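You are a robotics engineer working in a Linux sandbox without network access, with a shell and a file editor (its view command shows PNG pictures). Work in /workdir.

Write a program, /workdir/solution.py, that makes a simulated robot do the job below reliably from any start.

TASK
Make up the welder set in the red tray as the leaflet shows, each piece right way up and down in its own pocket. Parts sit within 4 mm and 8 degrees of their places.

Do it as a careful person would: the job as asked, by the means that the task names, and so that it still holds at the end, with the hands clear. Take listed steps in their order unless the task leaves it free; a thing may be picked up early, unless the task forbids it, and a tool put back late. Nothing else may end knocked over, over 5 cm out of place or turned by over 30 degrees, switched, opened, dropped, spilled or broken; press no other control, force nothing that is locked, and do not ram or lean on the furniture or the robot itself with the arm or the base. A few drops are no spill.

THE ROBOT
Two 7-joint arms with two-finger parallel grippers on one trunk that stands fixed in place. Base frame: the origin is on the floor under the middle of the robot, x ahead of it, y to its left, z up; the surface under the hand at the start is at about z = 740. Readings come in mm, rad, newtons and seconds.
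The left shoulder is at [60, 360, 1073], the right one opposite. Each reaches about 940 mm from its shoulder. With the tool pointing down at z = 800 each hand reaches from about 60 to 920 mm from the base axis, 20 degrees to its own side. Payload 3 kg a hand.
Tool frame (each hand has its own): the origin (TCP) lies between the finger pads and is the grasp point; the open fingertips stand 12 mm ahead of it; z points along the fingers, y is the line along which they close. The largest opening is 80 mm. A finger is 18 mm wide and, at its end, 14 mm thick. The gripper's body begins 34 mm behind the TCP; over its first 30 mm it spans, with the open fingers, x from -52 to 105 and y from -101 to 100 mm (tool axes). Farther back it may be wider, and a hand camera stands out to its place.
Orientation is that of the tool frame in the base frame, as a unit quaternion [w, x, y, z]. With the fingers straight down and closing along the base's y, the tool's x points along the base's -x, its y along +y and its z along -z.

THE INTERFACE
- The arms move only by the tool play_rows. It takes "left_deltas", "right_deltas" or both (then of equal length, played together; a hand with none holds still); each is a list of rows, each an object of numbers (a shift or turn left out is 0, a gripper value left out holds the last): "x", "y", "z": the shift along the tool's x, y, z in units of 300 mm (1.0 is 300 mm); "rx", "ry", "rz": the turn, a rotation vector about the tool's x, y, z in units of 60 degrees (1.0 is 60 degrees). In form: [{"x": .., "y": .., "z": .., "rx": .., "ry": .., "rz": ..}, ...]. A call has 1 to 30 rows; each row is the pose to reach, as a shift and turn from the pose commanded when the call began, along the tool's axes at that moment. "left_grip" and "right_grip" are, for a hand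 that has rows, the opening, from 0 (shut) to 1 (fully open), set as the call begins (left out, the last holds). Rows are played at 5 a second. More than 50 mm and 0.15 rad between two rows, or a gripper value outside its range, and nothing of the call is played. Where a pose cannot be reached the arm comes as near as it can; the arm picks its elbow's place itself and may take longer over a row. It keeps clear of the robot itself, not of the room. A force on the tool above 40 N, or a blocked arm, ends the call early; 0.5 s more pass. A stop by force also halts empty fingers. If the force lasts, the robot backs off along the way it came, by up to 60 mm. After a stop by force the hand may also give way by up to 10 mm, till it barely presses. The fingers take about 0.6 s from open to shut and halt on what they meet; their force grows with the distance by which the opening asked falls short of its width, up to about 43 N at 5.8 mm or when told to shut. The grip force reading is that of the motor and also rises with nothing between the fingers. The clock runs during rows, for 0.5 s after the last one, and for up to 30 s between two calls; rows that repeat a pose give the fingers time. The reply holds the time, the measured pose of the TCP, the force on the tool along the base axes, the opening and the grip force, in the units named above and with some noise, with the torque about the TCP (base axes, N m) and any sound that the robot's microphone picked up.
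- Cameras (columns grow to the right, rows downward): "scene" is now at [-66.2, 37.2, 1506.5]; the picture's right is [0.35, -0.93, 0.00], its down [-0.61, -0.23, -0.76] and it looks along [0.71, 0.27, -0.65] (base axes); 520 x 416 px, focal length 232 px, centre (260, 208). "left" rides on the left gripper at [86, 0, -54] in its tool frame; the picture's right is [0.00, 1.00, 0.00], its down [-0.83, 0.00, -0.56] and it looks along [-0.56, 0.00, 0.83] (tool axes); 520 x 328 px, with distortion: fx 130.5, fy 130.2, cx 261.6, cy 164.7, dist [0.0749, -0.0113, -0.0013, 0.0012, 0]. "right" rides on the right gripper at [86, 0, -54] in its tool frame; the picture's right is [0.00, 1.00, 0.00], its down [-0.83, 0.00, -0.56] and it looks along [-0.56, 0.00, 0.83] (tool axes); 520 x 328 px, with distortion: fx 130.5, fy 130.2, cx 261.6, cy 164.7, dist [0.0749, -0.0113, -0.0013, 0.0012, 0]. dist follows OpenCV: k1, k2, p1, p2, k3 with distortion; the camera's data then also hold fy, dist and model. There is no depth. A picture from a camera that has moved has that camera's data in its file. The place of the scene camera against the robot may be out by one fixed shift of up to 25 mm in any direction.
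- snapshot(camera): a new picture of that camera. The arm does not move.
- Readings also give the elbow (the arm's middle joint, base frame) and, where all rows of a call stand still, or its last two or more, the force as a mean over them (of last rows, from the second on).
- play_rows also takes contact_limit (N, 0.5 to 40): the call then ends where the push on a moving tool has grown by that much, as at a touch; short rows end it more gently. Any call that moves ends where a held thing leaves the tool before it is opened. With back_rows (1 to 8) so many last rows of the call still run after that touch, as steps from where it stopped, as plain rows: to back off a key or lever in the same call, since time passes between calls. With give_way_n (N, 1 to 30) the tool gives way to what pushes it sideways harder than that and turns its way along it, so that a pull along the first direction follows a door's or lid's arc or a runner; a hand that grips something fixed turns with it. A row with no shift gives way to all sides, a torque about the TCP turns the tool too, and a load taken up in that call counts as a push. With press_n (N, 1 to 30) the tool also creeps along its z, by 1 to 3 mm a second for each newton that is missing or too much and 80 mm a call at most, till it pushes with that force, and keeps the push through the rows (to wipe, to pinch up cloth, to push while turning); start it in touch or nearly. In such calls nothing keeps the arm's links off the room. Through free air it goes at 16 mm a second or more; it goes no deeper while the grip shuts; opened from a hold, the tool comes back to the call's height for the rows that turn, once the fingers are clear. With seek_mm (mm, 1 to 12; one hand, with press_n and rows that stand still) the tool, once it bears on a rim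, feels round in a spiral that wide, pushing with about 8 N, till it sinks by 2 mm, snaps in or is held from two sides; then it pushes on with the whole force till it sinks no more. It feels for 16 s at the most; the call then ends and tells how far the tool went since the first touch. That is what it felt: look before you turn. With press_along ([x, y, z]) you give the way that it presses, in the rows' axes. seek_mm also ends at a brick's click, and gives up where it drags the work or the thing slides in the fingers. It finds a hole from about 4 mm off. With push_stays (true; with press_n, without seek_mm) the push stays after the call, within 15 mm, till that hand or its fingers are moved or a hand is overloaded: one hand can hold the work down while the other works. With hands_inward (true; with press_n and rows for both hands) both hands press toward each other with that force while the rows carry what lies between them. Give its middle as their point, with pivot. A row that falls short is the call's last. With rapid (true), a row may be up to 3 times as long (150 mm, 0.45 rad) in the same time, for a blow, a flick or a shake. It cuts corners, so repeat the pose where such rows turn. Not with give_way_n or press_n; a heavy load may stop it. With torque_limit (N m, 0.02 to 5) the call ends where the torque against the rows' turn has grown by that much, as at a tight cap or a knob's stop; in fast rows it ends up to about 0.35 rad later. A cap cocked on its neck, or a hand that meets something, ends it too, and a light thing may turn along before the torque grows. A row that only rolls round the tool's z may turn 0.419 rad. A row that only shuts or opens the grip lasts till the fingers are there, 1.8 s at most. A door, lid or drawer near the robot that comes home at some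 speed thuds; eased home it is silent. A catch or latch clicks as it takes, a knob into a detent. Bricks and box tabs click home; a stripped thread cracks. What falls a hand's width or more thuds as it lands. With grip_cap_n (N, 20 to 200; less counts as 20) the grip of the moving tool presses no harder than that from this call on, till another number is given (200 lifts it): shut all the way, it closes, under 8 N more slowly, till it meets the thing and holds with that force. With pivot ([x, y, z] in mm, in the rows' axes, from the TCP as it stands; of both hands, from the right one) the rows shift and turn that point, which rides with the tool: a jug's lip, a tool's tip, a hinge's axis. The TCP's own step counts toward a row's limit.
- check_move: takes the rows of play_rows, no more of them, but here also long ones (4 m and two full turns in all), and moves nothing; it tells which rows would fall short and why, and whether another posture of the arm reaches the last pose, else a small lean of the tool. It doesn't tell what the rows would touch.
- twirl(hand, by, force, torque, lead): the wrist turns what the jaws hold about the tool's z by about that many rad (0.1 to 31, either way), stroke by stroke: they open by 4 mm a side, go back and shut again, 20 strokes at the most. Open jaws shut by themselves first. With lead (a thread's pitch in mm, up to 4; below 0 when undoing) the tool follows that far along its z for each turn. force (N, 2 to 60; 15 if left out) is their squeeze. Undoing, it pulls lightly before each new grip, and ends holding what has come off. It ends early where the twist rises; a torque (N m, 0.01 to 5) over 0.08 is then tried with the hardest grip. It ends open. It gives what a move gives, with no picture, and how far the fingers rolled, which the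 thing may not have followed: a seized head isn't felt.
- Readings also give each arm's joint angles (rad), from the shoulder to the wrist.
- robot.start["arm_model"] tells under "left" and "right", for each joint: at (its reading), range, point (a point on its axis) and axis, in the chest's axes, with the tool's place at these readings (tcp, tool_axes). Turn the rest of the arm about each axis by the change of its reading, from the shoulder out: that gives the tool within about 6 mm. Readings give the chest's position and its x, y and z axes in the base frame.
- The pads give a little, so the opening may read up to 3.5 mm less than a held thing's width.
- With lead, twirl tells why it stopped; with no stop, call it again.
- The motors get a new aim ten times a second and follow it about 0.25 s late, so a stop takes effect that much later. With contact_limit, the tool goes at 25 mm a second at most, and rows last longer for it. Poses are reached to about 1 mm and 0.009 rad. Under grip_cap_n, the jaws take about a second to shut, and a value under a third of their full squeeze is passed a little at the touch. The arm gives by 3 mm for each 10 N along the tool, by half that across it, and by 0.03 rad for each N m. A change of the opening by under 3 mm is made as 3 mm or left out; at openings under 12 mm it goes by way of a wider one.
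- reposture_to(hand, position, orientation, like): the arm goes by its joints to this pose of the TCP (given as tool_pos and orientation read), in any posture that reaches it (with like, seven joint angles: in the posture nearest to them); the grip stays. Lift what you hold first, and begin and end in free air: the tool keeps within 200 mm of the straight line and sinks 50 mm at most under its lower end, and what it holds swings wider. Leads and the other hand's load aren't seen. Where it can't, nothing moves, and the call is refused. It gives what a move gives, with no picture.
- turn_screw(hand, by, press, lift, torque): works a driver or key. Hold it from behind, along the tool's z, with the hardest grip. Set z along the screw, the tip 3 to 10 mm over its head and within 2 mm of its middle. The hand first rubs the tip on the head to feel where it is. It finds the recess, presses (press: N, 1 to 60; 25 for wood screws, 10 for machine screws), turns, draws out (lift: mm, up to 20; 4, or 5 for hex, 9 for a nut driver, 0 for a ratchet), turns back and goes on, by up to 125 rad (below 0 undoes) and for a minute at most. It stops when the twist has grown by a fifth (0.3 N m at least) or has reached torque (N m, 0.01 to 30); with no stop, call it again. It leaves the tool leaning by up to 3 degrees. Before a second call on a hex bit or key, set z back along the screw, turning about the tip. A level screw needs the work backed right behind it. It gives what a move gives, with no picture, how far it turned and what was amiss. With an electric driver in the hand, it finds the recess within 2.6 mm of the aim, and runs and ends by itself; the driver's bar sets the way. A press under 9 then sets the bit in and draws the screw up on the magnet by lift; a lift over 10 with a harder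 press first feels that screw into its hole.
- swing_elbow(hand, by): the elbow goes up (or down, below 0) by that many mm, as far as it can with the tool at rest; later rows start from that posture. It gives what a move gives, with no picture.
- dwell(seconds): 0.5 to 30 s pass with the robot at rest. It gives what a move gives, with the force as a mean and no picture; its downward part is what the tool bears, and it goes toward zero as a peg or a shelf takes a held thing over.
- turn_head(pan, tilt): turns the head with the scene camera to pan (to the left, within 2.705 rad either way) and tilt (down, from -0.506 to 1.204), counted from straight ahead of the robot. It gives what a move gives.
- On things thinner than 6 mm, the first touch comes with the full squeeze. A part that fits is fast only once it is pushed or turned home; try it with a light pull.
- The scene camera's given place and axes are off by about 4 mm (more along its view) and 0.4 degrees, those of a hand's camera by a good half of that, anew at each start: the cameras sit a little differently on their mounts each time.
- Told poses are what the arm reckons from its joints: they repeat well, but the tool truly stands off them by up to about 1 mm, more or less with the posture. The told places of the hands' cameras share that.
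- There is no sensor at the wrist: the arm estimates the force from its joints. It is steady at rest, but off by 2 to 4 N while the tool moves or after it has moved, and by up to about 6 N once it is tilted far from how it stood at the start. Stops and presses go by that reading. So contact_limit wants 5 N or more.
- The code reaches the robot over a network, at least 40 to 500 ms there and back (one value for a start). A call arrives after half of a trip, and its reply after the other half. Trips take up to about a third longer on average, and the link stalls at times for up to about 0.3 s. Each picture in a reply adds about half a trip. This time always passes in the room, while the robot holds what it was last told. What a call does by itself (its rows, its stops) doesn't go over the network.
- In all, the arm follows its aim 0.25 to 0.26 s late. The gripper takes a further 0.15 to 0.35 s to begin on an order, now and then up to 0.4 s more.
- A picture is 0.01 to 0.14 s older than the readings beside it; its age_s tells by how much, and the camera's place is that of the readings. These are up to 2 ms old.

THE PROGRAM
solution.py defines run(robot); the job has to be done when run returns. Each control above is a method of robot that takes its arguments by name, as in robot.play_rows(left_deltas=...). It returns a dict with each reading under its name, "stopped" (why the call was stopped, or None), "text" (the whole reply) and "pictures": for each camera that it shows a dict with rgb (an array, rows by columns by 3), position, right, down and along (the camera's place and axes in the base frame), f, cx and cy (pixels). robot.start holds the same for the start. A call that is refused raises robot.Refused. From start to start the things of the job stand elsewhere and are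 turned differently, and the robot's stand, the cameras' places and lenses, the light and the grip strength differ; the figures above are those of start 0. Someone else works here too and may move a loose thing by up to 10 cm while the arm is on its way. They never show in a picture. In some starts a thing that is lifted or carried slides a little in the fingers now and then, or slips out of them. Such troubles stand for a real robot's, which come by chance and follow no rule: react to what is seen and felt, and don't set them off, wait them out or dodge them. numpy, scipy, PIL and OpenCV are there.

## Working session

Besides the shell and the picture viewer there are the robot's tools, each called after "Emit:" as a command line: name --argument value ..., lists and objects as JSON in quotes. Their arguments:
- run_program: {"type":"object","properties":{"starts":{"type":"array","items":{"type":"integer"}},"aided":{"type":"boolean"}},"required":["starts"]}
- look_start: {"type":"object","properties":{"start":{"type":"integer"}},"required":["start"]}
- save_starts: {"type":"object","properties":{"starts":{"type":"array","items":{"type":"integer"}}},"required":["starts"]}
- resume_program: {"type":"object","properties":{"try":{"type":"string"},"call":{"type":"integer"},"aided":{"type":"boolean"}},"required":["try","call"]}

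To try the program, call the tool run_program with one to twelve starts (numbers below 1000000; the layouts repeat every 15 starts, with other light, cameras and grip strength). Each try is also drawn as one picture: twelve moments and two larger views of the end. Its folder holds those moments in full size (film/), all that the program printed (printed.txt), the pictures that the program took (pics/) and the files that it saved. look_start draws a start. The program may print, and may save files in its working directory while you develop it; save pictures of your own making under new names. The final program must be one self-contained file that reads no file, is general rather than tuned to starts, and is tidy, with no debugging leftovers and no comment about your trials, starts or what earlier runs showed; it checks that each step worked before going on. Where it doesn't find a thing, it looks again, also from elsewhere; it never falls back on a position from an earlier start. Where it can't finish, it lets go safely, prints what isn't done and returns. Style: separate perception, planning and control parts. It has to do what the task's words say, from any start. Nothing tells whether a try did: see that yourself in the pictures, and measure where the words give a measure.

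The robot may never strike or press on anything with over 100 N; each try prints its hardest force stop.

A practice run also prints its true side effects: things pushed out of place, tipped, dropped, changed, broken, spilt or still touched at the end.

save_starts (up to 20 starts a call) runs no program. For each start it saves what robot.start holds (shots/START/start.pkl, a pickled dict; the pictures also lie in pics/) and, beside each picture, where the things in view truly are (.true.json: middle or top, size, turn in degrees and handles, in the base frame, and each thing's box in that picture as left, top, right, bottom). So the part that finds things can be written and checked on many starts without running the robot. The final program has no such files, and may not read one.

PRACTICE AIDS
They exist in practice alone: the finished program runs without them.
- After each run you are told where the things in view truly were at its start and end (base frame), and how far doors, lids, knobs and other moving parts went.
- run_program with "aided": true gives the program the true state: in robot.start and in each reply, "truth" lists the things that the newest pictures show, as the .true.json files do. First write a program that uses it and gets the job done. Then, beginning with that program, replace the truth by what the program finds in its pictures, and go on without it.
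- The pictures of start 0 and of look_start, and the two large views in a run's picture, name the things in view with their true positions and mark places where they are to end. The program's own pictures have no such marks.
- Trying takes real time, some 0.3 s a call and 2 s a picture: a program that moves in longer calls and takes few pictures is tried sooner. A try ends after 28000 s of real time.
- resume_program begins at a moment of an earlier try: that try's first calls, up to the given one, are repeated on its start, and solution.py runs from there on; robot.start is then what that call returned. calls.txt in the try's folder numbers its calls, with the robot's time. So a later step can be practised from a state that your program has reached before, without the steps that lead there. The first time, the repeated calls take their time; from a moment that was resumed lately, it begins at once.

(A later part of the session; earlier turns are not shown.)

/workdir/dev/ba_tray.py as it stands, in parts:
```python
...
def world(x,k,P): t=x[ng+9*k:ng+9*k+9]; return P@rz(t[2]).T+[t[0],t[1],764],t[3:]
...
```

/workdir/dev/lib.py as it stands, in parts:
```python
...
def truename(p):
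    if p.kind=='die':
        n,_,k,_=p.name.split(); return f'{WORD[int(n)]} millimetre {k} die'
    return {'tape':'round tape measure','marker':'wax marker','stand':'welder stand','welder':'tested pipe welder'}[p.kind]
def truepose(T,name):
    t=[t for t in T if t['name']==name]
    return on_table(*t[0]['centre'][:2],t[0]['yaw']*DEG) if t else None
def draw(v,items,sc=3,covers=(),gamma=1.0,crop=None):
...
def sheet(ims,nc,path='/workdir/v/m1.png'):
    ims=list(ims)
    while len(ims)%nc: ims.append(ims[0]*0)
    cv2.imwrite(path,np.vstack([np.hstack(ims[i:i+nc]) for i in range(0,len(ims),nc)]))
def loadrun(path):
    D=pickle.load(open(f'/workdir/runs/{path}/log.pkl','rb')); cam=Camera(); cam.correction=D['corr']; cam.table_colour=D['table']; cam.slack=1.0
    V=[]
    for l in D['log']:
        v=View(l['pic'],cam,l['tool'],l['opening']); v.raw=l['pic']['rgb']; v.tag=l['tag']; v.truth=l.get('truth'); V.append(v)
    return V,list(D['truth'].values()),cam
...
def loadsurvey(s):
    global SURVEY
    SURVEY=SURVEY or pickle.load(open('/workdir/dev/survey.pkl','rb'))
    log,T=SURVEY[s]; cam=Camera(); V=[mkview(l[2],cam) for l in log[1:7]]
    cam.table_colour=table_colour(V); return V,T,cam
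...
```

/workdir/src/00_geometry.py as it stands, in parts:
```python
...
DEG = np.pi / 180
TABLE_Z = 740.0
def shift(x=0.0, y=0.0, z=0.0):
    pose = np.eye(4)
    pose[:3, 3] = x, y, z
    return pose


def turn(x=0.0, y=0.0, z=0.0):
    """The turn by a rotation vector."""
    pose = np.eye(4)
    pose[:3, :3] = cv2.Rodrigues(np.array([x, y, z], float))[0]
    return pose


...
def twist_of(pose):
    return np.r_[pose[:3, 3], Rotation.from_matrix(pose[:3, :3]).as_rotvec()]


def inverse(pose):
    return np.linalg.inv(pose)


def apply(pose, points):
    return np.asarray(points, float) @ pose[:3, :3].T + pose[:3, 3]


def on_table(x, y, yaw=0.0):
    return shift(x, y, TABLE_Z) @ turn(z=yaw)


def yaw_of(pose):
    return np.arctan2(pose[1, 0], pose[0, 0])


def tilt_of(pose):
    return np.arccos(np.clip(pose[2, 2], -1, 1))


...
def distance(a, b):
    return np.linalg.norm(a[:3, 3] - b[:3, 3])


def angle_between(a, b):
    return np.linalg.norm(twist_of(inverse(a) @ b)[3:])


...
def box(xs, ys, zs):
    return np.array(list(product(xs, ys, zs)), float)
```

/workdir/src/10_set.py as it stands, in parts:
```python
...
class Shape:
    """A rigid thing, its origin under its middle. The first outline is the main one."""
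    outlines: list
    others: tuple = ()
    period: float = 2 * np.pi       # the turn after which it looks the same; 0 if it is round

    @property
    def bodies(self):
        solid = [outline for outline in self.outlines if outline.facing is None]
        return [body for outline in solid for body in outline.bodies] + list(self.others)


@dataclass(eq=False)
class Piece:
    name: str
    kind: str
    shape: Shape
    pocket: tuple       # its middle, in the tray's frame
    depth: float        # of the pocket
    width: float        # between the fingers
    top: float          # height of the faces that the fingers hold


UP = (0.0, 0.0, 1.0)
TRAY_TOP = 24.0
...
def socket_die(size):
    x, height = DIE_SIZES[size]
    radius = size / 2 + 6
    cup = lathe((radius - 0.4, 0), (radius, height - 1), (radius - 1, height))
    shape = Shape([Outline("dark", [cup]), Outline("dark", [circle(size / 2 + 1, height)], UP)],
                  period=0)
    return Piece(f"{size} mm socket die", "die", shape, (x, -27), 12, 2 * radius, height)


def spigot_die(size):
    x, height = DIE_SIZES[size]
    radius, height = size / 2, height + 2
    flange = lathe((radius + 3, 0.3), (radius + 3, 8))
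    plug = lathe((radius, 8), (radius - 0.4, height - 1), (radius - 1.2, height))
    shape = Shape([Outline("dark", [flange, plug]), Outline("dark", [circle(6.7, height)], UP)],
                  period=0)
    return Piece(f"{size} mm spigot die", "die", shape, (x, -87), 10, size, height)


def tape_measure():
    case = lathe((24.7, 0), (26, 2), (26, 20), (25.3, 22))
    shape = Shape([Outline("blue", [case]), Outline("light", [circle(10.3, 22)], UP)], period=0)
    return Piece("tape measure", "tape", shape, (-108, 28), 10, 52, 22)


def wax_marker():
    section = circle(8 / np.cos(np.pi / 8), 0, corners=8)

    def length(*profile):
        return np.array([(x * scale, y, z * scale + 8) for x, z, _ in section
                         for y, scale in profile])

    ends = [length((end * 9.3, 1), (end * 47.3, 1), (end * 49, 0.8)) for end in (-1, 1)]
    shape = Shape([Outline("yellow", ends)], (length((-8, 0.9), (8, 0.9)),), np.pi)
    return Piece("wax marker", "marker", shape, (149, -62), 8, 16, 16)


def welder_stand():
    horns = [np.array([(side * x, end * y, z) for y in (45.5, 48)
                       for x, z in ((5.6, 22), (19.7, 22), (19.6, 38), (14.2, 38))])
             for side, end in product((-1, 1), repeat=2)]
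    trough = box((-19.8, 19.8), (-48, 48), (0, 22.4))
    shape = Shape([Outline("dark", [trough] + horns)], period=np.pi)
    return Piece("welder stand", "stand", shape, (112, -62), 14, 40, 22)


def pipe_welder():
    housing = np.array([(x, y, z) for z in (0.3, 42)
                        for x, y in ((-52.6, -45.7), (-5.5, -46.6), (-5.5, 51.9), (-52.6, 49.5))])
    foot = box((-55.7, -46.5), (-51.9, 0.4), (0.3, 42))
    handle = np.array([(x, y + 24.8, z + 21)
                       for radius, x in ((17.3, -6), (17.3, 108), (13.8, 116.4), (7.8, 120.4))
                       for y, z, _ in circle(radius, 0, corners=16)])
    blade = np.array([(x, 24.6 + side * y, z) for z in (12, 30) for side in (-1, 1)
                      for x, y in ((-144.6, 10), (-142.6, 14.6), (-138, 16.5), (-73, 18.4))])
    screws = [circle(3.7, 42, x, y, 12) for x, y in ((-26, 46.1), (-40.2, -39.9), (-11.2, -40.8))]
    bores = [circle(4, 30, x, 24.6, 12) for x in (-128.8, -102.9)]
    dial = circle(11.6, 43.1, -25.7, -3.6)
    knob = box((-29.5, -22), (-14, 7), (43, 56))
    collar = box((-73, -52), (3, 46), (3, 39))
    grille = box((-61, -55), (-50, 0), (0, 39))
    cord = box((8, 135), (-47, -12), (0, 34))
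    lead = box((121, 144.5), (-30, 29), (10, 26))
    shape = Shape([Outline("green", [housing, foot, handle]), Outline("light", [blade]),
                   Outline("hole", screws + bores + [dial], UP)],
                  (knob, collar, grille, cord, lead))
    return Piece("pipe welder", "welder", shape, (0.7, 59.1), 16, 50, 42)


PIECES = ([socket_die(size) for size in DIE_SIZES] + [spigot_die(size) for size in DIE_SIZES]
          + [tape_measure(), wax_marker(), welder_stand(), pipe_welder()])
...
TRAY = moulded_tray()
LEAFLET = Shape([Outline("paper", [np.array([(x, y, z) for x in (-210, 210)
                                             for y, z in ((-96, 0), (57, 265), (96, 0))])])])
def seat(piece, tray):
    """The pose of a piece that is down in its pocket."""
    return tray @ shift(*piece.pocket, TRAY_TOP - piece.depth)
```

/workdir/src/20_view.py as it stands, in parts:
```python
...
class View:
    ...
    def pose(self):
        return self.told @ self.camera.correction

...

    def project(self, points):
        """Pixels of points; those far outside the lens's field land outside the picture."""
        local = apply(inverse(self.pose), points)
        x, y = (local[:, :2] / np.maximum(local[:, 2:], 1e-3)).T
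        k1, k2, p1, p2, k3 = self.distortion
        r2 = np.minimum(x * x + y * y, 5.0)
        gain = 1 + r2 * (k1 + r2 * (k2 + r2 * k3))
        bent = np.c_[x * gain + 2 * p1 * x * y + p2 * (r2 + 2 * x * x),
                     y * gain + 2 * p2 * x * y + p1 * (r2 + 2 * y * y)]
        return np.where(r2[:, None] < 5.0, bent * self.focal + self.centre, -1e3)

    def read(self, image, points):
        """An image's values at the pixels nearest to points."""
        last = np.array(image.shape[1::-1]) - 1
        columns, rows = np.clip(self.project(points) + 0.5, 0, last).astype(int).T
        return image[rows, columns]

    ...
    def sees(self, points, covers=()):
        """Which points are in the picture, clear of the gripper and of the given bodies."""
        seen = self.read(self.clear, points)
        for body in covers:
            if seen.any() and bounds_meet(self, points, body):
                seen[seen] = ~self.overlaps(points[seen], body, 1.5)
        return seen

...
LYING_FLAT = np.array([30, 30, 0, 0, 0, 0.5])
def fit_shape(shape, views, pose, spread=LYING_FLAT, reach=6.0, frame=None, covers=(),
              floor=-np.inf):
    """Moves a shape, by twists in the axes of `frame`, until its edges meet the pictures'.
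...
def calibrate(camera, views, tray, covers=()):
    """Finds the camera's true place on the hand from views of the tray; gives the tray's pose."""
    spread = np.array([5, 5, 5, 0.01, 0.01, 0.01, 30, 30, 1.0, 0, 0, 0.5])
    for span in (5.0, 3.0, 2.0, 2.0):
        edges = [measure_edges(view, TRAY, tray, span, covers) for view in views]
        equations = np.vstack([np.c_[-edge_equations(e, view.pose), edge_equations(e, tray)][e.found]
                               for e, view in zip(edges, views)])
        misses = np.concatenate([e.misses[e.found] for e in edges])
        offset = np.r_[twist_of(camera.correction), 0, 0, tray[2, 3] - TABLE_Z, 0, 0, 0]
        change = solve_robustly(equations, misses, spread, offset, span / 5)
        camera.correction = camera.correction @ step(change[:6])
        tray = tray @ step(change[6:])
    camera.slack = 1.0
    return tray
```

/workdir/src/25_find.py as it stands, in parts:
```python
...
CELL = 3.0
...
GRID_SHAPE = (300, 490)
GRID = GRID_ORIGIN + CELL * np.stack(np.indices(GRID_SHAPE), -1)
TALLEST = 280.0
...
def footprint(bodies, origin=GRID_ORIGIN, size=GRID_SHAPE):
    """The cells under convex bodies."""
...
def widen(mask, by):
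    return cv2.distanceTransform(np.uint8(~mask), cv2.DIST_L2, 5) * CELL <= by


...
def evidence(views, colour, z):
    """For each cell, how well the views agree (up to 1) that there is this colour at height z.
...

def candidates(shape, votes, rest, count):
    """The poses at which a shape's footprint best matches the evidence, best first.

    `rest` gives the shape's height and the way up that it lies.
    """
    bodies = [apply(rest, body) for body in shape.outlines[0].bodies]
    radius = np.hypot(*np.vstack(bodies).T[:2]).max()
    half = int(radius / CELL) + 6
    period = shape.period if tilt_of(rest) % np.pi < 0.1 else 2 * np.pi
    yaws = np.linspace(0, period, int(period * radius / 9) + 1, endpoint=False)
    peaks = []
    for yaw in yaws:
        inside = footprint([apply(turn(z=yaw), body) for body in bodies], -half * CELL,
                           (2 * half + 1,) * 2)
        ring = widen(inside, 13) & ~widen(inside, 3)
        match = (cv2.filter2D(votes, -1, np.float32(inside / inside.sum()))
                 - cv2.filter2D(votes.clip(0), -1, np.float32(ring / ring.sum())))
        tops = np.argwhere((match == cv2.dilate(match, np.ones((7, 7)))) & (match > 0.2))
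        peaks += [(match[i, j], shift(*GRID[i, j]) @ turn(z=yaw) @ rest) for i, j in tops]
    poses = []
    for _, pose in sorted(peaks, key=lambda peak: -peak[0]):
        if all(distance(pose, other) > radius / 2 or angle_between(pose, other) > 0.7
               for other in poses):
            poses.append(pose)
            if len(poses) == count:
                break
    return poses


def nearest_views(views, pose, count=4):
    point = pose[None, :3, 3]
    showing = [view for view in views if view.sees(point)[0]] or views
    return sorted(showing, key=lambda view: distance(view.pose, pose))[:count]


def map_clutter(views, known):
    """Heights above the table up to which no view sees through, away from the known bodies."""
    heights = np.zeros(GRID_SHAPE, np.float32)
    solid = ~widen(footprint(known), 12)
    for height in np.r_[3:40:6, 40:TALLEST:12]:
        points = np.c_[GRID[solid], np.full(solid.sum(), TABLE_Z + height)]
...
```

View /workdir/v/m1.png

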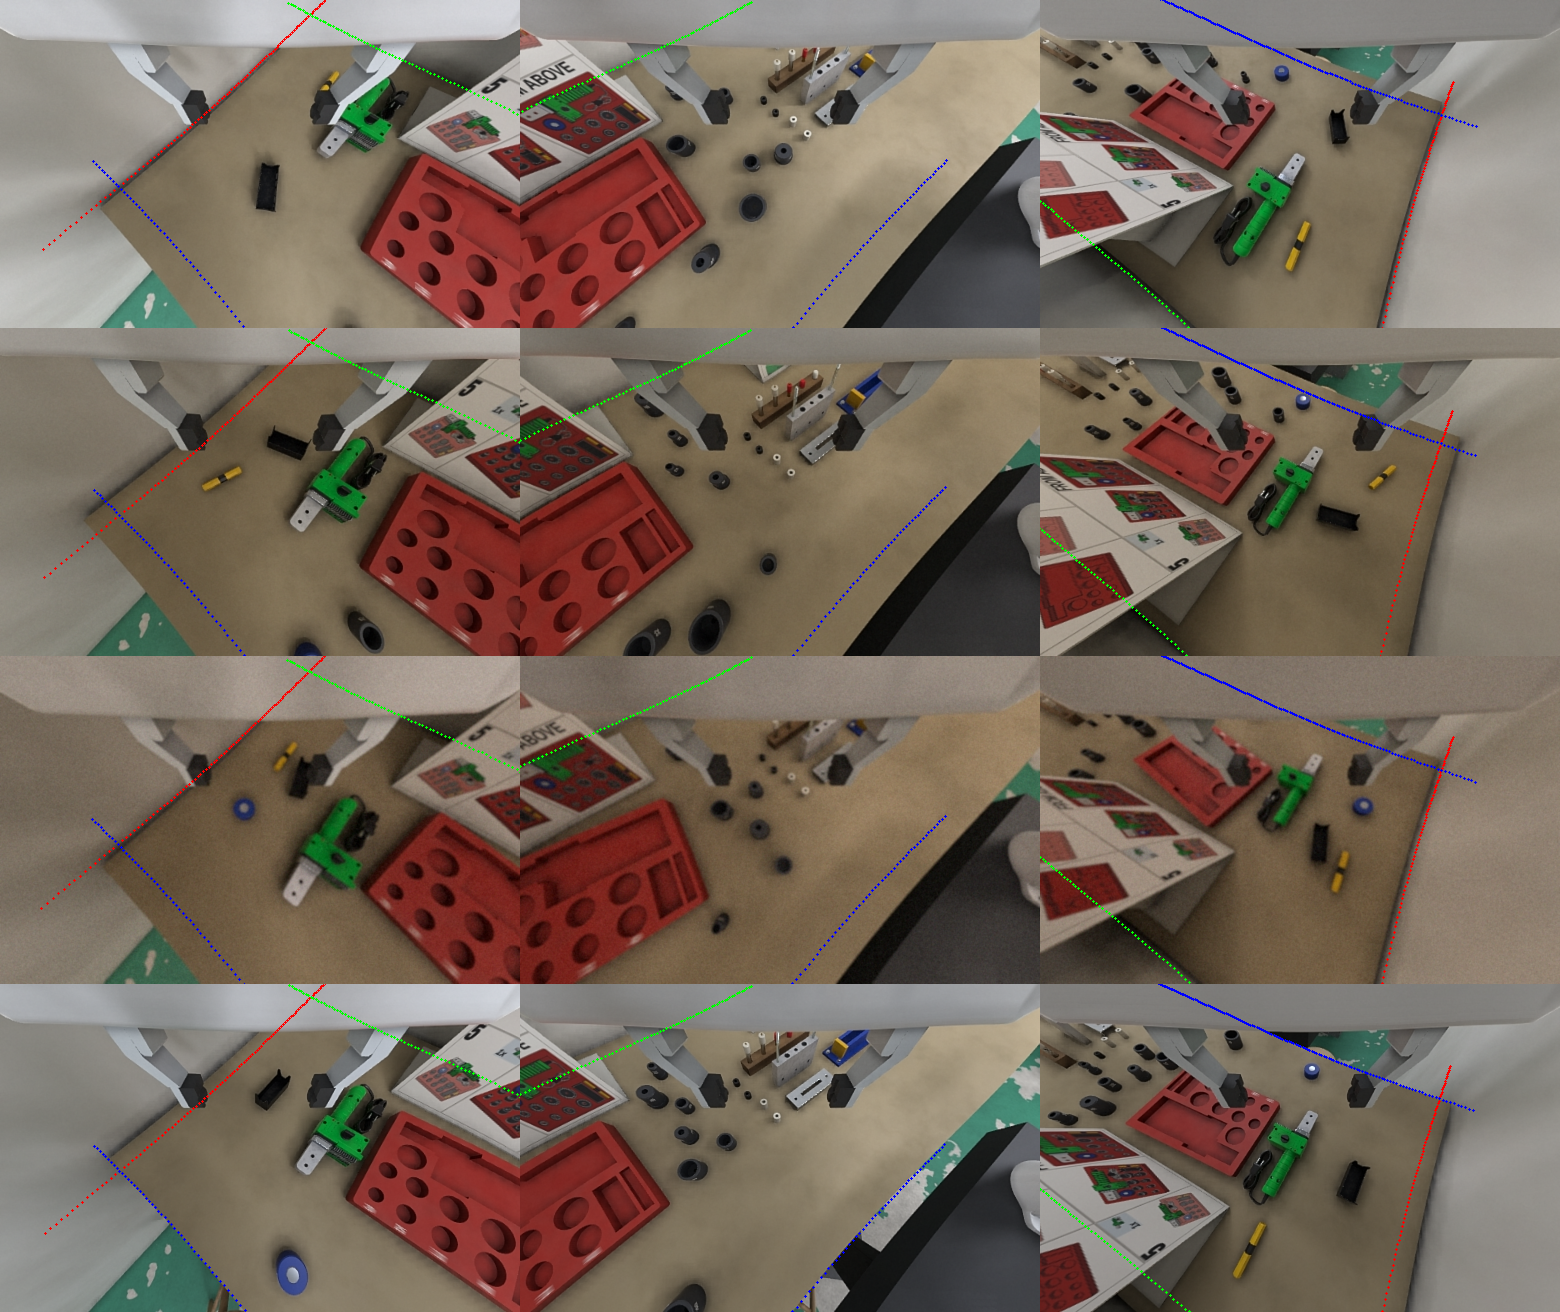

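```bash
cd /workdir; python3 - <<'EOF'
import pickle,glob,numpy as np
np.set_printoptions(precision=3,suppress=True,linewidth=200)
f=sorted(glob.glob('shots/*/start.pkl'))
for g in f[:15]:
    s=pickle.load(open(g,'rb')); print(g,s['left_tool_pos'],s['left_orientation'],s['right_tool_pos'],s.get('chest position'),s['left_joint angles'])
s=pickle.load(open(f[0],'rb')); print(s.keys())
m=s['arm_model']['left']
print(type(m), m if not isinstance(m,dict) else m.keys())
for k,v in m.items():
    if isinstance(v,list) and isinstance(v[0],dict):
        for j in v: print(j)
    else: print(k,v)
EOF
cat dev/e8.py | head -40; grep -n "swing\|^sw " runs/010_start13/printed.txt | head; ls runs/011_start13; head -c 3000 runs/011_start13/printed.txt
```

```text
shots/0/start.pkl [378.2, 424.6, 995.1] [0.0, 0.0, 1.0, -0.001] [483.3, 37.9, 1030.5] [-0.1, 0.0, 1072.8] [-0.23, -0.613, 0.031, 2.862, 0.026, 0.892, -0.22]
shots/1/start.pkl [372.1, 490.9, 1064.1] [0.0, 0.0, 1.0, 0.0] [477.9, 83.7, 1027.1] [-0.1, -0.1, 1073.1] [-0.403, -0.661, 0.005, 2.705, 0.003, 1.096, -0.401]
shots/10/start.pkl [375.7, 426.2, 1073.5] [0.0, 0.0, 1.0, 0.0] [406.6, 54.8, 1076.5] [0.1, 0.1, 1073.0] [-0.194, -0.731, -0.014, 2.726, -0.009, 1.145, -0.199]
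shots/11/start.pkl [443.1, 464.2, 985.0] [0.0, 0.0, 1.0, 0.0] [586.8, 99.9, 991.2] [-0.0, 0.1, 1073.1] [-0.284, -0.332, 0.017, 2.669, 0.009, 0.806, -0.272]
shots/12/start.pkl [427.8, 486.4, 1048.1] [0.0, 0.0, 1.0, 0.0] [578.4, 31.4, 1087.1] [-0.1, 0.0, 1073.0] [-0.361, -0.463, 0.03, 2.602, 0.016, 1.002, -0.344]
shots/13/start.pkl [378.2, 467.7, 1049.2] [0.0, 0.0, 1.0, 0.0] [484.0, 26.4, 1034.2] [0.2, 0.0, 1073.0] [-0.36, -0.654, 0.031, 2.74, 0.023, 1.056, -0.344]
shots/14/start.pkl [350.5, 416.0, 1045.4] [0.0, 0.0, 1.0, 0.0] [466.6, -463.7, 1071.2] [0.2, -0.1, 1073.1] [0.047, -0.833, -0.23, 2.843, -0.188, 1.124, -0.028]
shots/2/start.pkl [192.6, 758.5, 1044.8] [0.0, 0.0, 1.0, 0.0] [583.7, 37.4, 1088.6] [-0.0, 0.0, 1073.0] [-1.255, -0.356, 0.005, 2.519, 0.002, 0.977, -1.251]
shots/3/start.pkl [455.6, 510.3, 1076.2] [-0.001, 0.0, 1.0, 0.0] [543.6, 4.5, 1087.7] [-0.0, 0.1, 1073.1] [-0.398, -0.38, 0.031, 2.457, 0.014, 1.066, -0.374]
shots/4/start.pkl [350.8, 462.0, 1073.8] [0.0, -0.001, 1.0, -0.001] [602.2, 36.2, 1076.2] [-0.0, 0.1, 1073.1] [-0.297, -0.787, -0.037, 2.758, -0.028, 1.171, -0.311]
shots/5/start.pkl [363.4, 559.5, 1033.5] [0.0, 0.0, 1.0, 0.0] [622.1, 38.1, 1066.0] [0.1, -0.1, 1073.0] [-0.6, -0.532, 0.017, 2.698, 0.012, 0.976, -0.59]
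shots/6/start.pkl [436.9, 456.2, 1035.3] [0.0, -0.001, 1.0, -0.001] [406.5, 56.0, 1057.7] [0.1, -0.1, 1072.8] [-0.288, -0.445, 0.037, 2.623, 0.021, 0.963, -0.265]
shots/7/start.pkl [380.8, 563.8, 1028.2] [-0.001, 0.0, 1.0, 0.0] [406.4, 57.4, 1058.9] [0.1, -0.1, 1073.0] [-0.572, -0.463, 0.007, 2.658, 0.003, 0.948, -0.569]
shots/8/start.pkl [383.0, 532.6, 1085.8] [-0.001, 0.0, 1.0, -0.001] [651.1, 37.3, 1024.3] [0.0, 0.0, 1073.0] [-0.499, -0.578, 0.009, 2.59, 0.005, 1.131, -0.496]
shots/9/start.pkl [319.9, 452.5, 1073.5] [0.0, 0.0, 1.0, 0.0] [593.2, 11.4, 1071.8] [-0.0, -0.1, 1073.1] [0.079, -0.983, -0.37, 2.817, -0.318, 1.288, -0.042]
dict_keys(['stopped', 'text', 'clock', 'left_tool_pos', 'left_orientation', 'left_contact_force', 'left_moment', 'left_opening', 'left_finger_force', 'left_joint angles', 'left_elbow', 'right_tool_pos', 'right_orientation', 'right_contact_force', 'right_moment', 'right_opening', 'right_finger_force', 'right_joint angles', 'right_elbow', 'chest position', 'chest axes', 'head pan, tilt', 'pictures', 'arm_model'])
<class 'dict'> dict_keys(['at', 'range', 'point', 'axis', 'slides', 'tcp', 'tool_axes'])
at [-0.23003, -0.61244, 0.03176, 2.86164, 0.02531, 0.89221, -0.22009]
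range [[-2.86234, 2.86234], [-1.72788, 1.72788], [-2.86234, 2.86234], [0.10472, 3.03687], [-2.86234, 2.86234], [-0.57596, 3.12414], [-3.64774, 2.07694]]
point [[60.0, 360.0, 0.0], [60.0, 360.0, 0.0], [-116.9, 318.6, 258.6], [-50.6, 331.4, 306.0], [292.2, 405.6, 129.2], [292.2, 405.6, 129.2], [378.1, 424.7, 22.2]]
axis [[0.0, 0.0, -1.0], [-0.228, 0.9737, 0.0], [0.5597, 0.131, -0.8183], [-0.2026, 0.9791, 0.0182], [-0.7599, -0.1689, 0.6277], [-0.2182, 0.9759, -0.0015], [-0.0004, 0.0015, 1.0]]
slides [False, False, False, False, False, False, False]
tcp [378.2, 424.5, -77.8]
tool_axes [[-1.0, 0.0001, -0.0004], [0.0001, 1.0, -0.0015], [0.0004, -0.0015, -1.0]]
def run(robot):
    b=Bot(robot); L=[]
    def shot():
        r=robot.snapshot(camera='right'); L.append((r['pictures']['right'],b.pose('left'),b.pose('right')))
    def pose(p,z,x):
        z=np.array(z,float); z/=np.linalg.norm(z); x=np.array(x,float); x-=z*(x@z); x/=np.linalg.norm(x)
        P=shift(*p); P[:3,:3]=np.c_[x,np.cross(z,x),z]; return P
    b.move(hand([450,-200,1100],0),'right'); b.move(hand([450,250,1100],0))
    b.move(pose([480,-90,1100],[0,.83,-.56],[-1,0,0]),'right')
    b.move(pose([480,-70,1100],[-.3,1,0],[-1,0,0]),'right')
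    for h in (0,-45,-90,-135,-180):
        b.move(hand([480,120,1040],h)); shot()
    b.move(hand([480,120,1040],-90));b.move(hand([480,150,1040],0))
    b.move(pose([430,80,1080],[0,-1,-1],[-1,0,0])); shot()
    b.move(pose([420,60,1100],[0,-1,0],[-1,0,0])); shot()
    b.move(pose([420,60,1100],[0,-1,0],[-1,0,1])); shot()
    pickle.dump(L,open('log.pkl','wb'))
53:swing [-0.07, 0.257, 0.028, 2.4, -0.026, 0.482, -0.017] [220.0, 369.1, 1358.1] clock: 75.3
62:sw 75.3 [ 0.4  0.6 -0.2] [-0.34 -0.23  0.  ] [1.2, 0.4, -0.6]
calls.txt
film
film.png
log.pkl
pics
printed.txt
solution.py
2.7 to [ 450. -200. 1100.] err [ 0.1  0.3 -0.2] [ 0.11  0.   -0.11] F [-0.1, 0.3, 0.3] 80.0
4.7 to [ 450.  250. 1100.] err [-0.3 -0.5 -0.5] [-0.23  0.11 -0.11] F [0.6, 1.3, -1.2] 80.0
6.8 to [ 480.  -90. 1100.] err [ 0.6 -0.2  0.6] [ 0.04 -0.15  0.05] F [-0.1, 1.8, 1.3] 80.0
9.3 to [ 480.  -70. 1100.] err [-0.6 -1.4 -0.6] [ 0.09 -0.19 -0.07] F [-0.2, 1.5, 1.1] 80.0
11.0 to [ 480.  120. 1040.] err [-0.2 -0.4  0.2] [-0.23  0.11 -0.11] F [1.1, 0.1, -0.5] 80.0
13.3 to [ 480.  120. 1040.] err [0.6 0.5 0.6] [ 0.11 -0.04  0.54] F [2.8, -0.1, 0.8] 80.0
15.8 to [ 480.  120. 1040.] err [ 0.2 -0.2 -0.6] [ 0.16  0.   -0.08] F [1.2, 0.5, -0.7] 80.0
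18.1 to [ 480.  120. 1040.] err [-0.6  0.   0.3] [-0.32 -0.13 -0.18] F [1.1, 0.1, 0.4] 80.0
20.5 to [ 480.  120. 1040.] err [ 0.5  0.2 -0.1] [0.11 0.11 0.  ] F [2.1, -1.2, -0.7] 80.0
24.1 to [ 480.  120. 1040.] err [ 0.3 -0.1  0.4] [ 0.08  0.24 -0.16] F [0.6, -1.3, -0.3] 80.0
27.3 to [ 480.  150. 1040.] err [-0.7  0.2 -0.2] [ 0.23 -0.11 -0.11] F [1.8, 1.4, 0.0] 80.0
29.3 to [ 430.   80. 1080.] err [-0.1 -0.4  0.2] [-0.08 -0.19 -0.17] F [2.1, 0.8, -1.9] 80.0
31.8 to [ 420.   60. 1100.] err [ 0.   0.  -1.2] [0.32 0.32 0.  ] F [5.3, 0.5, -3.5] 80.0
34.1 to [ 420.   60. 1100.] err [ 0.1 -0.1  0.2] [-0.24 -0.27 -0.23] F [5.2, -0.6, -2.6] 80.0
```

```bash
cd /workdir; cat > dev/t_hand.py <<'EOF'
exec(open('/workdir/dev/lib.py').read())
V,T,cam=loadrun('009_start13')
tray=calibrate(cam,V[:9],truepose(T,'moulded set tray'))
by={v.tag:v for v in V}; placed=[]; ims=[]
T0={t['name']:t for v in V[:9] for t in v.truth}
for p in PIECES:
    if 'closed '+p.name not in by: continue
    h,c,o,a=[by[k+' '+p.name] for k in('hover','closed','over','after')]
    t=T0[truename(p)]; po=shift(z=tray[2,3]-740)@on_table(*t['centre'][:2],t['yaw']*DEG)
    f0=fit_shape(p.shape,[h],po,reach=8); f1=fit_shape(p.shape,[c],f0.pose,reach=4)
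    held=inverse(c.tool)@f1.pose
    out=[]
    for sp in ([4,.5,4,0,.1,0],[4,.5,4,0,.0,0]):
        seen=[]
        for v,cov in((c,()),(o,placed)):
            fr=v.tool@shift(z=5)
            f=fit_shape(p.shape,[v],v.tool@held,spread=np.array(sp),reach=4,frame=fr,covers=cov); seen.append(inverse(fr)@f.pose@inverse(v.tool@held)@fr); sc=f.score,f.count
        out.append((twist_of(seen[0])[[0,2,4]]*[1,1,57.3],twist_of(seen[1]@inverse(seen[0]))[[0,2,4]]*[1,1,57.3]))
    print(f'{p.name:18s} {f0.score:.2f} {f1.score:.2f} hover->closed',(inverse(c.tool)@f1.pose)[:2,3]-(inverse(c.tool)@f0.pose)[:2,3],'held',held[:3,3],'open',c.opening,'bias',out[0][0],'diff',out[0][1],'| nopitch',out[1][1][:2],f'{sc[0]:.2f}',sc[1])
    if p.kind=='welder': print('  tcp in welder',inverse(held)[:3,3])
    ims.append(draw(o,[(p.shape,o.tool@held)],2,placed,.7,(apply(o.tool,[0,0,15]),200,140)))
    placed+=[apply(seat(p,tray),b) for b in p.shape.bodies]
sheet(ims,4)
EOF
python3 dev/t_hand.py
```

```text
20 mm socket die   0.92 0.82 hover->closed [ 0.47 -0.66] held [ 0.63 -0.89 26.01] open 30.7 bias [-1.33  0.84 -0.6 ] diff [ 0.22  0.1  -0.01] | nopitch [ 0.61 -0.1 ] 0.76 77
25 mm socket die   0.83 0.76 hover->closed [ 0.19 -0.76] held [-0.12 -0.78 26.01] open 36.5 bias [-1.5   0.91 -0.52] diff [-0.27 -0.35 -0.03] | nopitch [-0.13 -0.38] 0.80 91
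32 mm socket die   0.85 0.71 hover->closed [-0.28 -0.13] held [ 0.13 -0.37 26.41] open 42.9 bias [-1.67  0.95 -0.37] diff [ 0.03 -0.04 -0.11] | nopitch [ 0.42 -0.2 ] 0.65 112
40 mm socket die   0.81 0.81 hover->closed [-0.48 -0.53] held [-0.25 -0.98 26.3 ] open 51.9 bias [-0.5   0.29 -0.42] diff [-0.17  0.18  0.17] | nopitch [-0.15  0.2 ] 0.72 139
20 mm spigot die   0.76 0.57 hover->closed [-0.01 -0.46] held [ 0.44 -0.68 23.31] open 18.6 bias [-1.88  2.03 -0.21] diff [ 2.27 -0.56  0.1 ] | nopitch [ 2.37 -0.6 ] 0.14 23
25 mm spigot die   0.79 0.62 hover->closed [-0.16 -1.  ] held [-0.73 -0.97 23.8 ] open 24.4 bias [-2.43  1.46  0.16] diff [ 1.2  -1.81 -1.08] | nopitch [ 0.94 -1.75] 0.22 23
32 mm spigot die   0.74 0.46 hover->closed [-0.06 -0.53] held [ 0.34 -0.24 23.91] open 31.6 bias [-2.55  1.53  0.34] diff [ 6.6   2.93 -0.15] | nopitch [6.5  3.06] 0.80 38
40 mm spigot die   0.75 0.46 hover->closed [ 0.06 -1.  ] held [-0.17 -0.62 23.51] open 39.4 bias [-1.79  1.18  0.42] diff [ 4.58  3.35 -1.15] | nopitch [4.73 3.04] 0.80 43
tape measure       0.75 0.69 hover->closed [ 0.09 -0.61] held [-0.22 -0.93 24.11] open 50.8 bias [ 0.41 -1.15  2.89] diff [-1.14  2.15 -3.01] | nopitch [-0.17  0.6 ] 0.79 95
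wax marker         0.81 0.76 hover->closed [0.51 0.04] held [14.58 17.91 96.11] open 0.0 bias [-1.18  1.91  0.56] diff [ 1.56 -0.53 -0.15] | nopitch [ 1.4  -0.75] 0.39 72
welder stand       0.86 0.72 hover->closed [-0.79 -0.15] held [-0.94 -0.56 22.21] open 39.7 bias [-0.3   0.52 -0.52] diff [-1.57  0.03  1.02] | nopitch [-1.69 -0.07] 0.55 97
pipe welder        0.82 0.52 hover->closed [-0.02 -1.06] held [ -9.25 -34.08  34.51] open 58.3 bias [-0.87  0.92 -0.09] diff [-1.31 -0.47  0.19] | nopitch [-1.36 -0.37] 0.65 170
  tcp in welder [-34.21  -9.13  34.41]
```

View /workdir/v/m1.png

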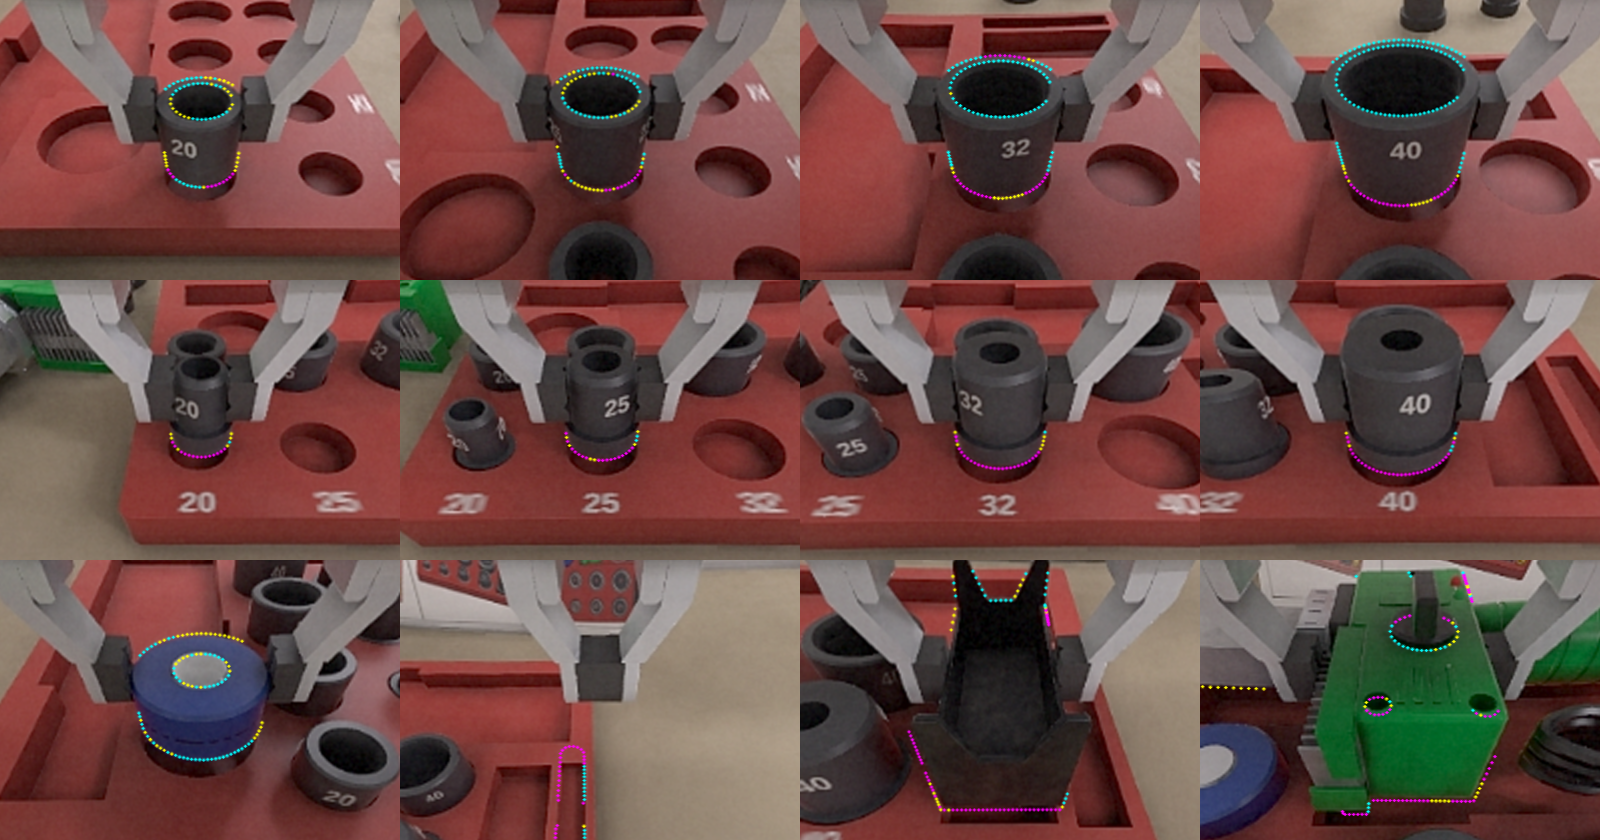

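```bash
cd /workdir
python3 - <<'EOF'
s=open('src/10_set.py').read()
s=s.replace('''    width: float        # between the fingers
    top: float          # height of the faces that the fingers hold
''','''    width: float        # between the fingers, which close along its x
    grip: tuple         # the point between the pads
    bite: float         # how far the fingertips reach beyond that point
    leeway: float = 0   # how far along its y the grip may be moved

    @cached_property
    def corners(self):
        return np.vstack(self.shape.bodies)

    @cached_property
    def middle(self):
        return np.array([0, 0, self.shape.outlines[0].bodies[-1][:, 2].max() / 2])

    @cached_property
    def radius(self):
        return np.hypot(*self.corners.T[:2]).max()
''')
s=s.replace('''(x, -27), 12, 2 * radius, height)''','''(x, -27), 12, 2 * radius, (0, 0, 23), 8)''')
s=s.replace('''(x, -87), 10, size, height)''','''(x, -87), 10, size, (0, 0, 22), 8)''')
s=s.replace('''(-108, 28), 10, 52, 22)''','''(-108, 28), 10, 52, (0, 0, 18), 7)''')
s=s.replace('''(149, -62), 8, 16, 16)''','''(149, -62), 8, 16, (0, 0, 10), 4.5, 30)''')
s=s.replace('''(112, -62), 14, 40, 22)''','''(112, -62), 14, 40, (0, 0, 19), 6, 28)''')
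s=s.replace('''(0.7, 59.1), 16, 50, 42)''','''(0.7, 59.1), 16, 58.5, (-34, -10, 35), 8)''')
s=s.replace("cord = box((8, 135), (-47, -12), (0, 34))","cord = box((8, 135), (-47, -12), (0, 25))")
s=s.replace('''    others: tuple = ()
''','''    others: tuple = ()              # bodies that are not looked for
''')
s=s.replace('''        return [body for outline in solid for body in outline.bodies] + list(self.others)
''','''        return [body for outline in solid for body in outline.bodies] + list(self.others)

    def bodies_at(self, pose):
        return [apply(pose, body) for body in self.bodies]
''')
open('src/10_set.py','w').write(s)

s=open('src/25_find.py').read()
i=s.index('def candidates')
head=s[:i]
tail='''def candidates(shape, votes, rest, count):
    """The poses at which a shape's footprint best matches the evidence, best first.

    `rest` gives the shape's height and the way up that it lies.
    """
    bodies = [apply(rest, body) for body in shape.outlines[0].bodies]
    radius = np.hypot(*np.vstack(bodies).T[:2]).max()
    half = int(radius / CELL) + 6
    period = shape.period if abs(rest[2, 2]) > 0.9 else 2 * np.pi
    peaks = []
    for yaw in np.linspace(0, period, int(period * radius / 9) + 1, endpoint=False):
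        inside = footprint([apply(turn(z=yaw), body) for body in bodies], -half * CELL,
                           (2 * half + 1,) * 2)
        ring = widen(inside, 13) & ~widen(inside, 3)
        match = (cv2.filter2D(votes, -1, np.float32(inside / inside.sum()))
                 - cv2.filter2D(votes.clip(0), -1, np.float32(ring / ring.sum())))
        tops = np.argwhere((match == cv2.dilate(match, np.ones((7, 7)))) & (match > 0.15))
        peaks += [(match[i, j], shift(*GRID[i, j]) @ turn(z=yaw) @ rest) for i, j in tops]
    poses = []
    for _, pose in sorted(peaks, key=lambda peak: -peak[0]):
        if all(distance(pose, other) > radius / 2 or angle_between(pose, other) > 0.7
               for other in poses):
            poses.append(pose)
            if len(poses) == count:
                break
    return poses


def nearest_views(views, pose, count=4):
    point = pose[None, :3, 3]
    showing = [view for view in views if view.sees(point)[0]] or views
    return sorted(showing, key=lambda view: distance(view.pose, pose))[:count]


class World:
    """What is known about the table and the things on it."""

    def __init__(self):
        self.tray = None
        self.leaflet = None
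        self.loose = {}         # the pose of each piece that is found but not in its pocket
        self.seated = []
        self.clutter = np.zeros(GRID_SHAPE, np.float32)

    @property
    def table(self):
        return self.tray[2, 3]

    def bodies(self, but=None):
        """Those of the leaflet and of the pieces, but for one."""
        poses = {piece: seat(piece, self.tray) for piece in self.seated} | self.loose
        bodies = [] if self.leaflet is None else LEAFLET.bodies_at(self.leaflet)
        return bodies + [body for piece, pose in poses.items() if piece is not but
                         for body in piece.shape.bodies_at(pose)]


def find_tray(views):
    poses = candidates(TRAY, evidence(views, "red", TABLE_Z + 20), shift(z=TABLE_Z), 4)
    fits = [fit_shape(TRAY, nearest_views(views, pose, 6), pose) for pose in poses]
    fits = [fit for fit in fits if fit.score > 0.2]
    return max(fits, key=lambda fit: fit.score).pose if fits else None


def find_leaflet(views, tray):
    """The leaflet stands behind the tray and faces the robot."""
    votes = evidence(views, "paper", TABLE_Z + 12)
    votes[np.linalg.norm(GRID - tray[:2, 3], axis=-1) > 560] = -1
    poses = candidates(LEAFLET, votes, shift(z=tray[2, 3]), 6)
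    poses = [pose if pose[:2, 1] @ pose[:2, 3] > 0 else pose @ turn(z=np.pi) for pose in poses]
    fits = [fit_shape(LEAFLET, nearest_views(views, pose, 6), pose, reach=8) for pose in poses]
    fits = [fit for fit in fits if fit.score > 0.25 and fit.count > 200]
    return max(fits, key=lambda fit: fit.score).pose if fits else None


TUMBLED = np.array([30, 30, 8, 0.3, 0.3, 0.5])


def rests(piece, tumbled):
    """The ways in which a piece may lie on a level face."""
    turns = [np.eye(4)]
    if tumbled and piece.kind != "marker":
        turns += [turn(y=np.pi / 2), turn(y=np.pi)]
    return [shift(*-apply(way, piece.middle)[:2], -apply(way, piece.corners)[:, 2].min()) @ way
            for way in turns]


def levelled(piece, pose, table):
    """The pose without its tilt if the piece stands flat, and on the table if it is near it."""
    if piece.kind == "marker" or not piece.shape.period:
        axis = pose[:3, 1] if piece.kind == "marker" else np.cross(UP, pose[:3, 2])
        pose = spun(piece, pose, axis)
    if tilt_of(pose) > max(2.5 / piece.radius, 2 * DEG):
        return pose
    x, y, z = apply(pose, piece.middle) - piece.middle
    return shift(x, y, table if z < table + 4 else z) @ turn(z=yaw_of(pose))


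def spun(piece, pose, axis):
    """The pose, turned about the piece's own axis of symmetry so that its y is along `axis`."""
    if np.linalg.norm(axis) < 1e-6:
        return pose
    y = axis / np.linalg.norm(axis)
    z = pose[:3, 2] if piece.kind != "marker" else UP - y * y[2]
    z = z / np.linalg.norm(z)
    result = shift(*apply(pose, piece.middle))
    result[:3, :3] = np.c_[np.cross(y, z), y, z]
    return result @ shift(*-piece.middle)


def sightings(world, views, pieces, tumbled):
    """For each of some pieces of one kind, its fits wherever something might be that piece."""
    covers = world.bodies()
    tray = footprint(TRAY.bodies_at(world.tray))
    levels = {world.table: ~tray}
    if tumbled:
        levels = {world.table: ~tray | widen(~tray, 9), world.table + TRAY_TOP: widen(tray, 9)}
    height = np.mean([piece.middle[2] for piece in pieces])
    fits = {piece: [] for piece in pieces}
    for level, region in levels.items():
        votes = evidence(views, pieces[0].shape.outlines[0].colour, level + height)
        votes[~region | footprint(covers)] = -0.5
        for piece in pieces:
            for way, rest in enumerate(rests(piece, tumbled)):
                for pose in candidates(piece.shape, votes, shift(z=level) @ rest, len(pieces) + 4):
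                    fit = fit_shape(piece.shape, nearest_views(views, pose), pose,
                                    TUMBLED if tumbled else LYING_FLAT,
                                    frame=shift(*apply(pose, piece.middle)), covers=covers,
                                    floor=level - 1 if level > world.table else -np.inf)
                    fit.score *= min(1, fit.count / 40) * (0.85 if way else 1)
                    fits[piece].append(fit)
    return fits


def find_pieces(world, views, pieces, tumbled=False):
    """Enters those of the pieces that the views show; each thing seen is one piece at most."""
    for kind in ("welder", "tape", "marker", "stand", "die"):
        group = [piece for piece in pieces if piece.kind == kind and piece not in world.loose]
        if not group:
            continue
        spots, best = [], {}
        for row, (piece, fits) in enumerate(sightings(world, views, group, tumbled).items()):
            for fit in sorted(fits, key=lambda fit: -fit.score):
                middle = apply(fit.pose, piece.middle)
                if all(np.linalg.norm(middle - spot) > 22 for spot in spots):
                    spots.append(middle)
                column = np.linalg.norm(np.array(spots) - middle, axis=1).argmin()
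                best.setdefault((row, column), fit)
        scores = np.zeros((len(group), len(spots)))
        for index, fit in best.items():
            scores[index] = max(fit.score - 0.42, 0)
        for row, column in zip(*linear_sum_assignment(-scores)):
            if scores[row, column] > 0:
                world.loose[group[row]] = levelled(group[row], best[row, column].pose, world.table)


def map_clutter(world, views):
    """Heights above the table up to which no view sees through, away from the known things."""
    heights = np.zeros(GRID_SHAPE, np.float32)
    solid = ~widen(footprint(world.bodies() + TRAY.bodies_at(world.tray)), 12)
    for height in np.r_[3:40:6, 40:TALLEST:12]:
        points = np.c_[GRID[solid], np.full(solid.sum(), world.table + height)]
        through = np.zeros(len(points), bool)
        for view in views:
            through |= view.read(view.bare, points)
        solid[solid] = ~through
        heights[solid] = height + 6 + 6 * (height >= 40)
    front_edge = np.argmax((heights == 0).mean(axis=1) > 0.4)
    heights[:front_edge + 8] = 0
    return ndimage.grey_opening(heights, (2, 2))
'''
open('src/25_find.py','w').write(head+tail)

s=open('src/20_view.py').read()
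s=s.replace('''    camera.slack = 1.0
    return tray''','''    camera.slack = 1.0
    for view in views:
        view.forget_masks()
    return tray''')
s=s.replace('''    def project(self, points):
        """Pixels of points;''','''    def forget_masks(self):
        for name in ("clear", "labels", "bare"):
            self.__dict__.pop(name, None)

    def project(self, points):
        """Pixels of points;''')
open('src/20_view.py','w').write(s)
EOF
cat > dev/t_find.py <<'EOF'
exec(open('/workdir/dev/lib.py').read())
ims=[]; W={}
for s in map(int,sys.argv[1:]):
    V,T,cam=loadsurvey(s); t0=time.time(); w=World()
    w.tray=calibrate(cam,V,find_tray(V)); w.leaflet=find_leaflet(V,w.tray); find_pieces(w,V,PIECES); w.clutter=map_clutter(w,V)
    lf=truepose([t for t in T if t['centre'][1]>100],'leaflet')
    print(s,f'{time.time()-t0:.0f}s tray {distance(w.tray,truepose(T,"moulded set tray")):.1f} leaf',w.leaflet is not None and round(distance(w.leaflet,lf),1),[float(round(distance(w.loose[p],truepose(T,truename(p))),1)) if p in w.loose else None for p in PIECES],flush=True)
    H=w.clutter; im=cv2.applyColorMap(np.uint8(np.clip(H*1.6,0,255)),cv2.COLORMAP_JET); im[H==0]=200; im[footprint(w.bodies()+TRAY.bodies_at(w.tray))]=(60,60,60); ims.append(im[::-1,::-1])
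    pickle.dump((w.tray,w.leaflet,w.clutter),open(f'/workdir/dev/world{s}.pkl','wb'))
sheet(ims,4,f'/workdir/v/f{sys.argv[1]}.png')
EOF
export OMP_NUM_THREADS=1; (python3 dev/t_find.py 0 1 2 3 4 5 6 7 > /tmp/a.txt 2>&1 &  python3 dev/t_find.py 8 9 10 11 12 13 14 > /tmp/b.txt 2>&1; wait); cat /tmp/a.txt /tmp/b.txt; python3 -c "
import cv2,numpy as np
cv2.imwrite('/workdir/v/m1.png',np.vstack([cv2.imread('/workdir/v/f0.png'),cv2.imread('/workdir/v/f8.png')]))"
```

```text
0 17s tray 1.6 leaf 1.4 [1.5, 1.0, 0.8, 1.0, 1.1, None, 1.1, 1.1, 1.2, 1.3, 0.9, 1.7]
1 17s tray 1.0 leaf 1.6 [0.6, 0.6, 0.6, 0.5, 1.2, 0.6, 1.1, 0.6, 1.3, 1.4, 1.4, 1.3]
2 17s tray 1.0 leaf 0.8 [0.5, 0.6, 1.0, 1.4, 0.7, 0.6, 0.8, 0.9, 1.0, 2.0, 0.9, 1.1]
3 15s tray 1.3 leaf 1.4 [1.3, 0.9, 1.5, 0.9, None, 1.5, 1.0, 1.0, 1.3, 1.5, 0.9, 1.1]
4 14s tray 0.9 leaf 0.7 [2.0, 0.8, 1.2, 3.7, None, 2.2, 0.7, 0.3, 0.4, 0.3, 0.6, 0.5]
5 17s tray 0.6 leaf 0.9 [0.7, 0.8, 0.9, 0.7, 0.3, None, 0.3, 0.6, 0.6, 1.8, 1.2, 0.4]
6 16s tray 1.1 leaf 0.5 [0.5, 1.2, 1.6, 1.4, None, 2.7, 1.0, 0.9, 2.0, 0.9, 1.7, 1.5]
7 15s tray 1.1 leaf 0.6 [0.9, 0.6, 1.3, 1.5, None, 1.5, 0.9, 0.6, 2.0, 1.2, 0.7, 1.7]
8 14s tray 2.0 leaf 1.0 [2.2, 1.1, 1.4, 1.5, 1.4, 1.5, 1.3, 1.9, 2.0, 0.8, 2.3, 1.7]
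9 13s tray 0.4 leaf 0.9 [0.4, 1.3, 0.8, 0.9, 1.9, 0.7, 0.4, 0.4, 1.3, 1.2, 0.9, 1.1]
10 14s tray 1.3 leaf 2.4 [1.4, 1.4, 1.8, 1.8, None, 1.2, 1.9, 2.3, 1.1, 1.3, 1.3, 1.5]
11 15s tray 1.3 leaf 1.1 [1.5, 1.2, 1.2, 1.0, None, 1.2, 0.9, 1.7, 1.4, 1.1, 1.5, 1.1]
12 19s tray 0.8 leaf 0.6 [1.0, 1.1, 0.7, 0.5, 1.4, 1.2, 0.6, 1.0, 1.1, 1.3, 1.6, 1.2]
13 20s tray 1.3 leaf 0.6 [1.8, 1.1, 1.4, 1.7, None, 1.9, 1.0, 1.1, 1.4, 3.0, 1.5, 1.4]
14 18s tray 0.9 leaf 0.8 [1.9, 1.9, 1.0, 0.8, None, 1.3, 1.2, 1.1, 0.5, 1.0, 1.4, 0.4]
```

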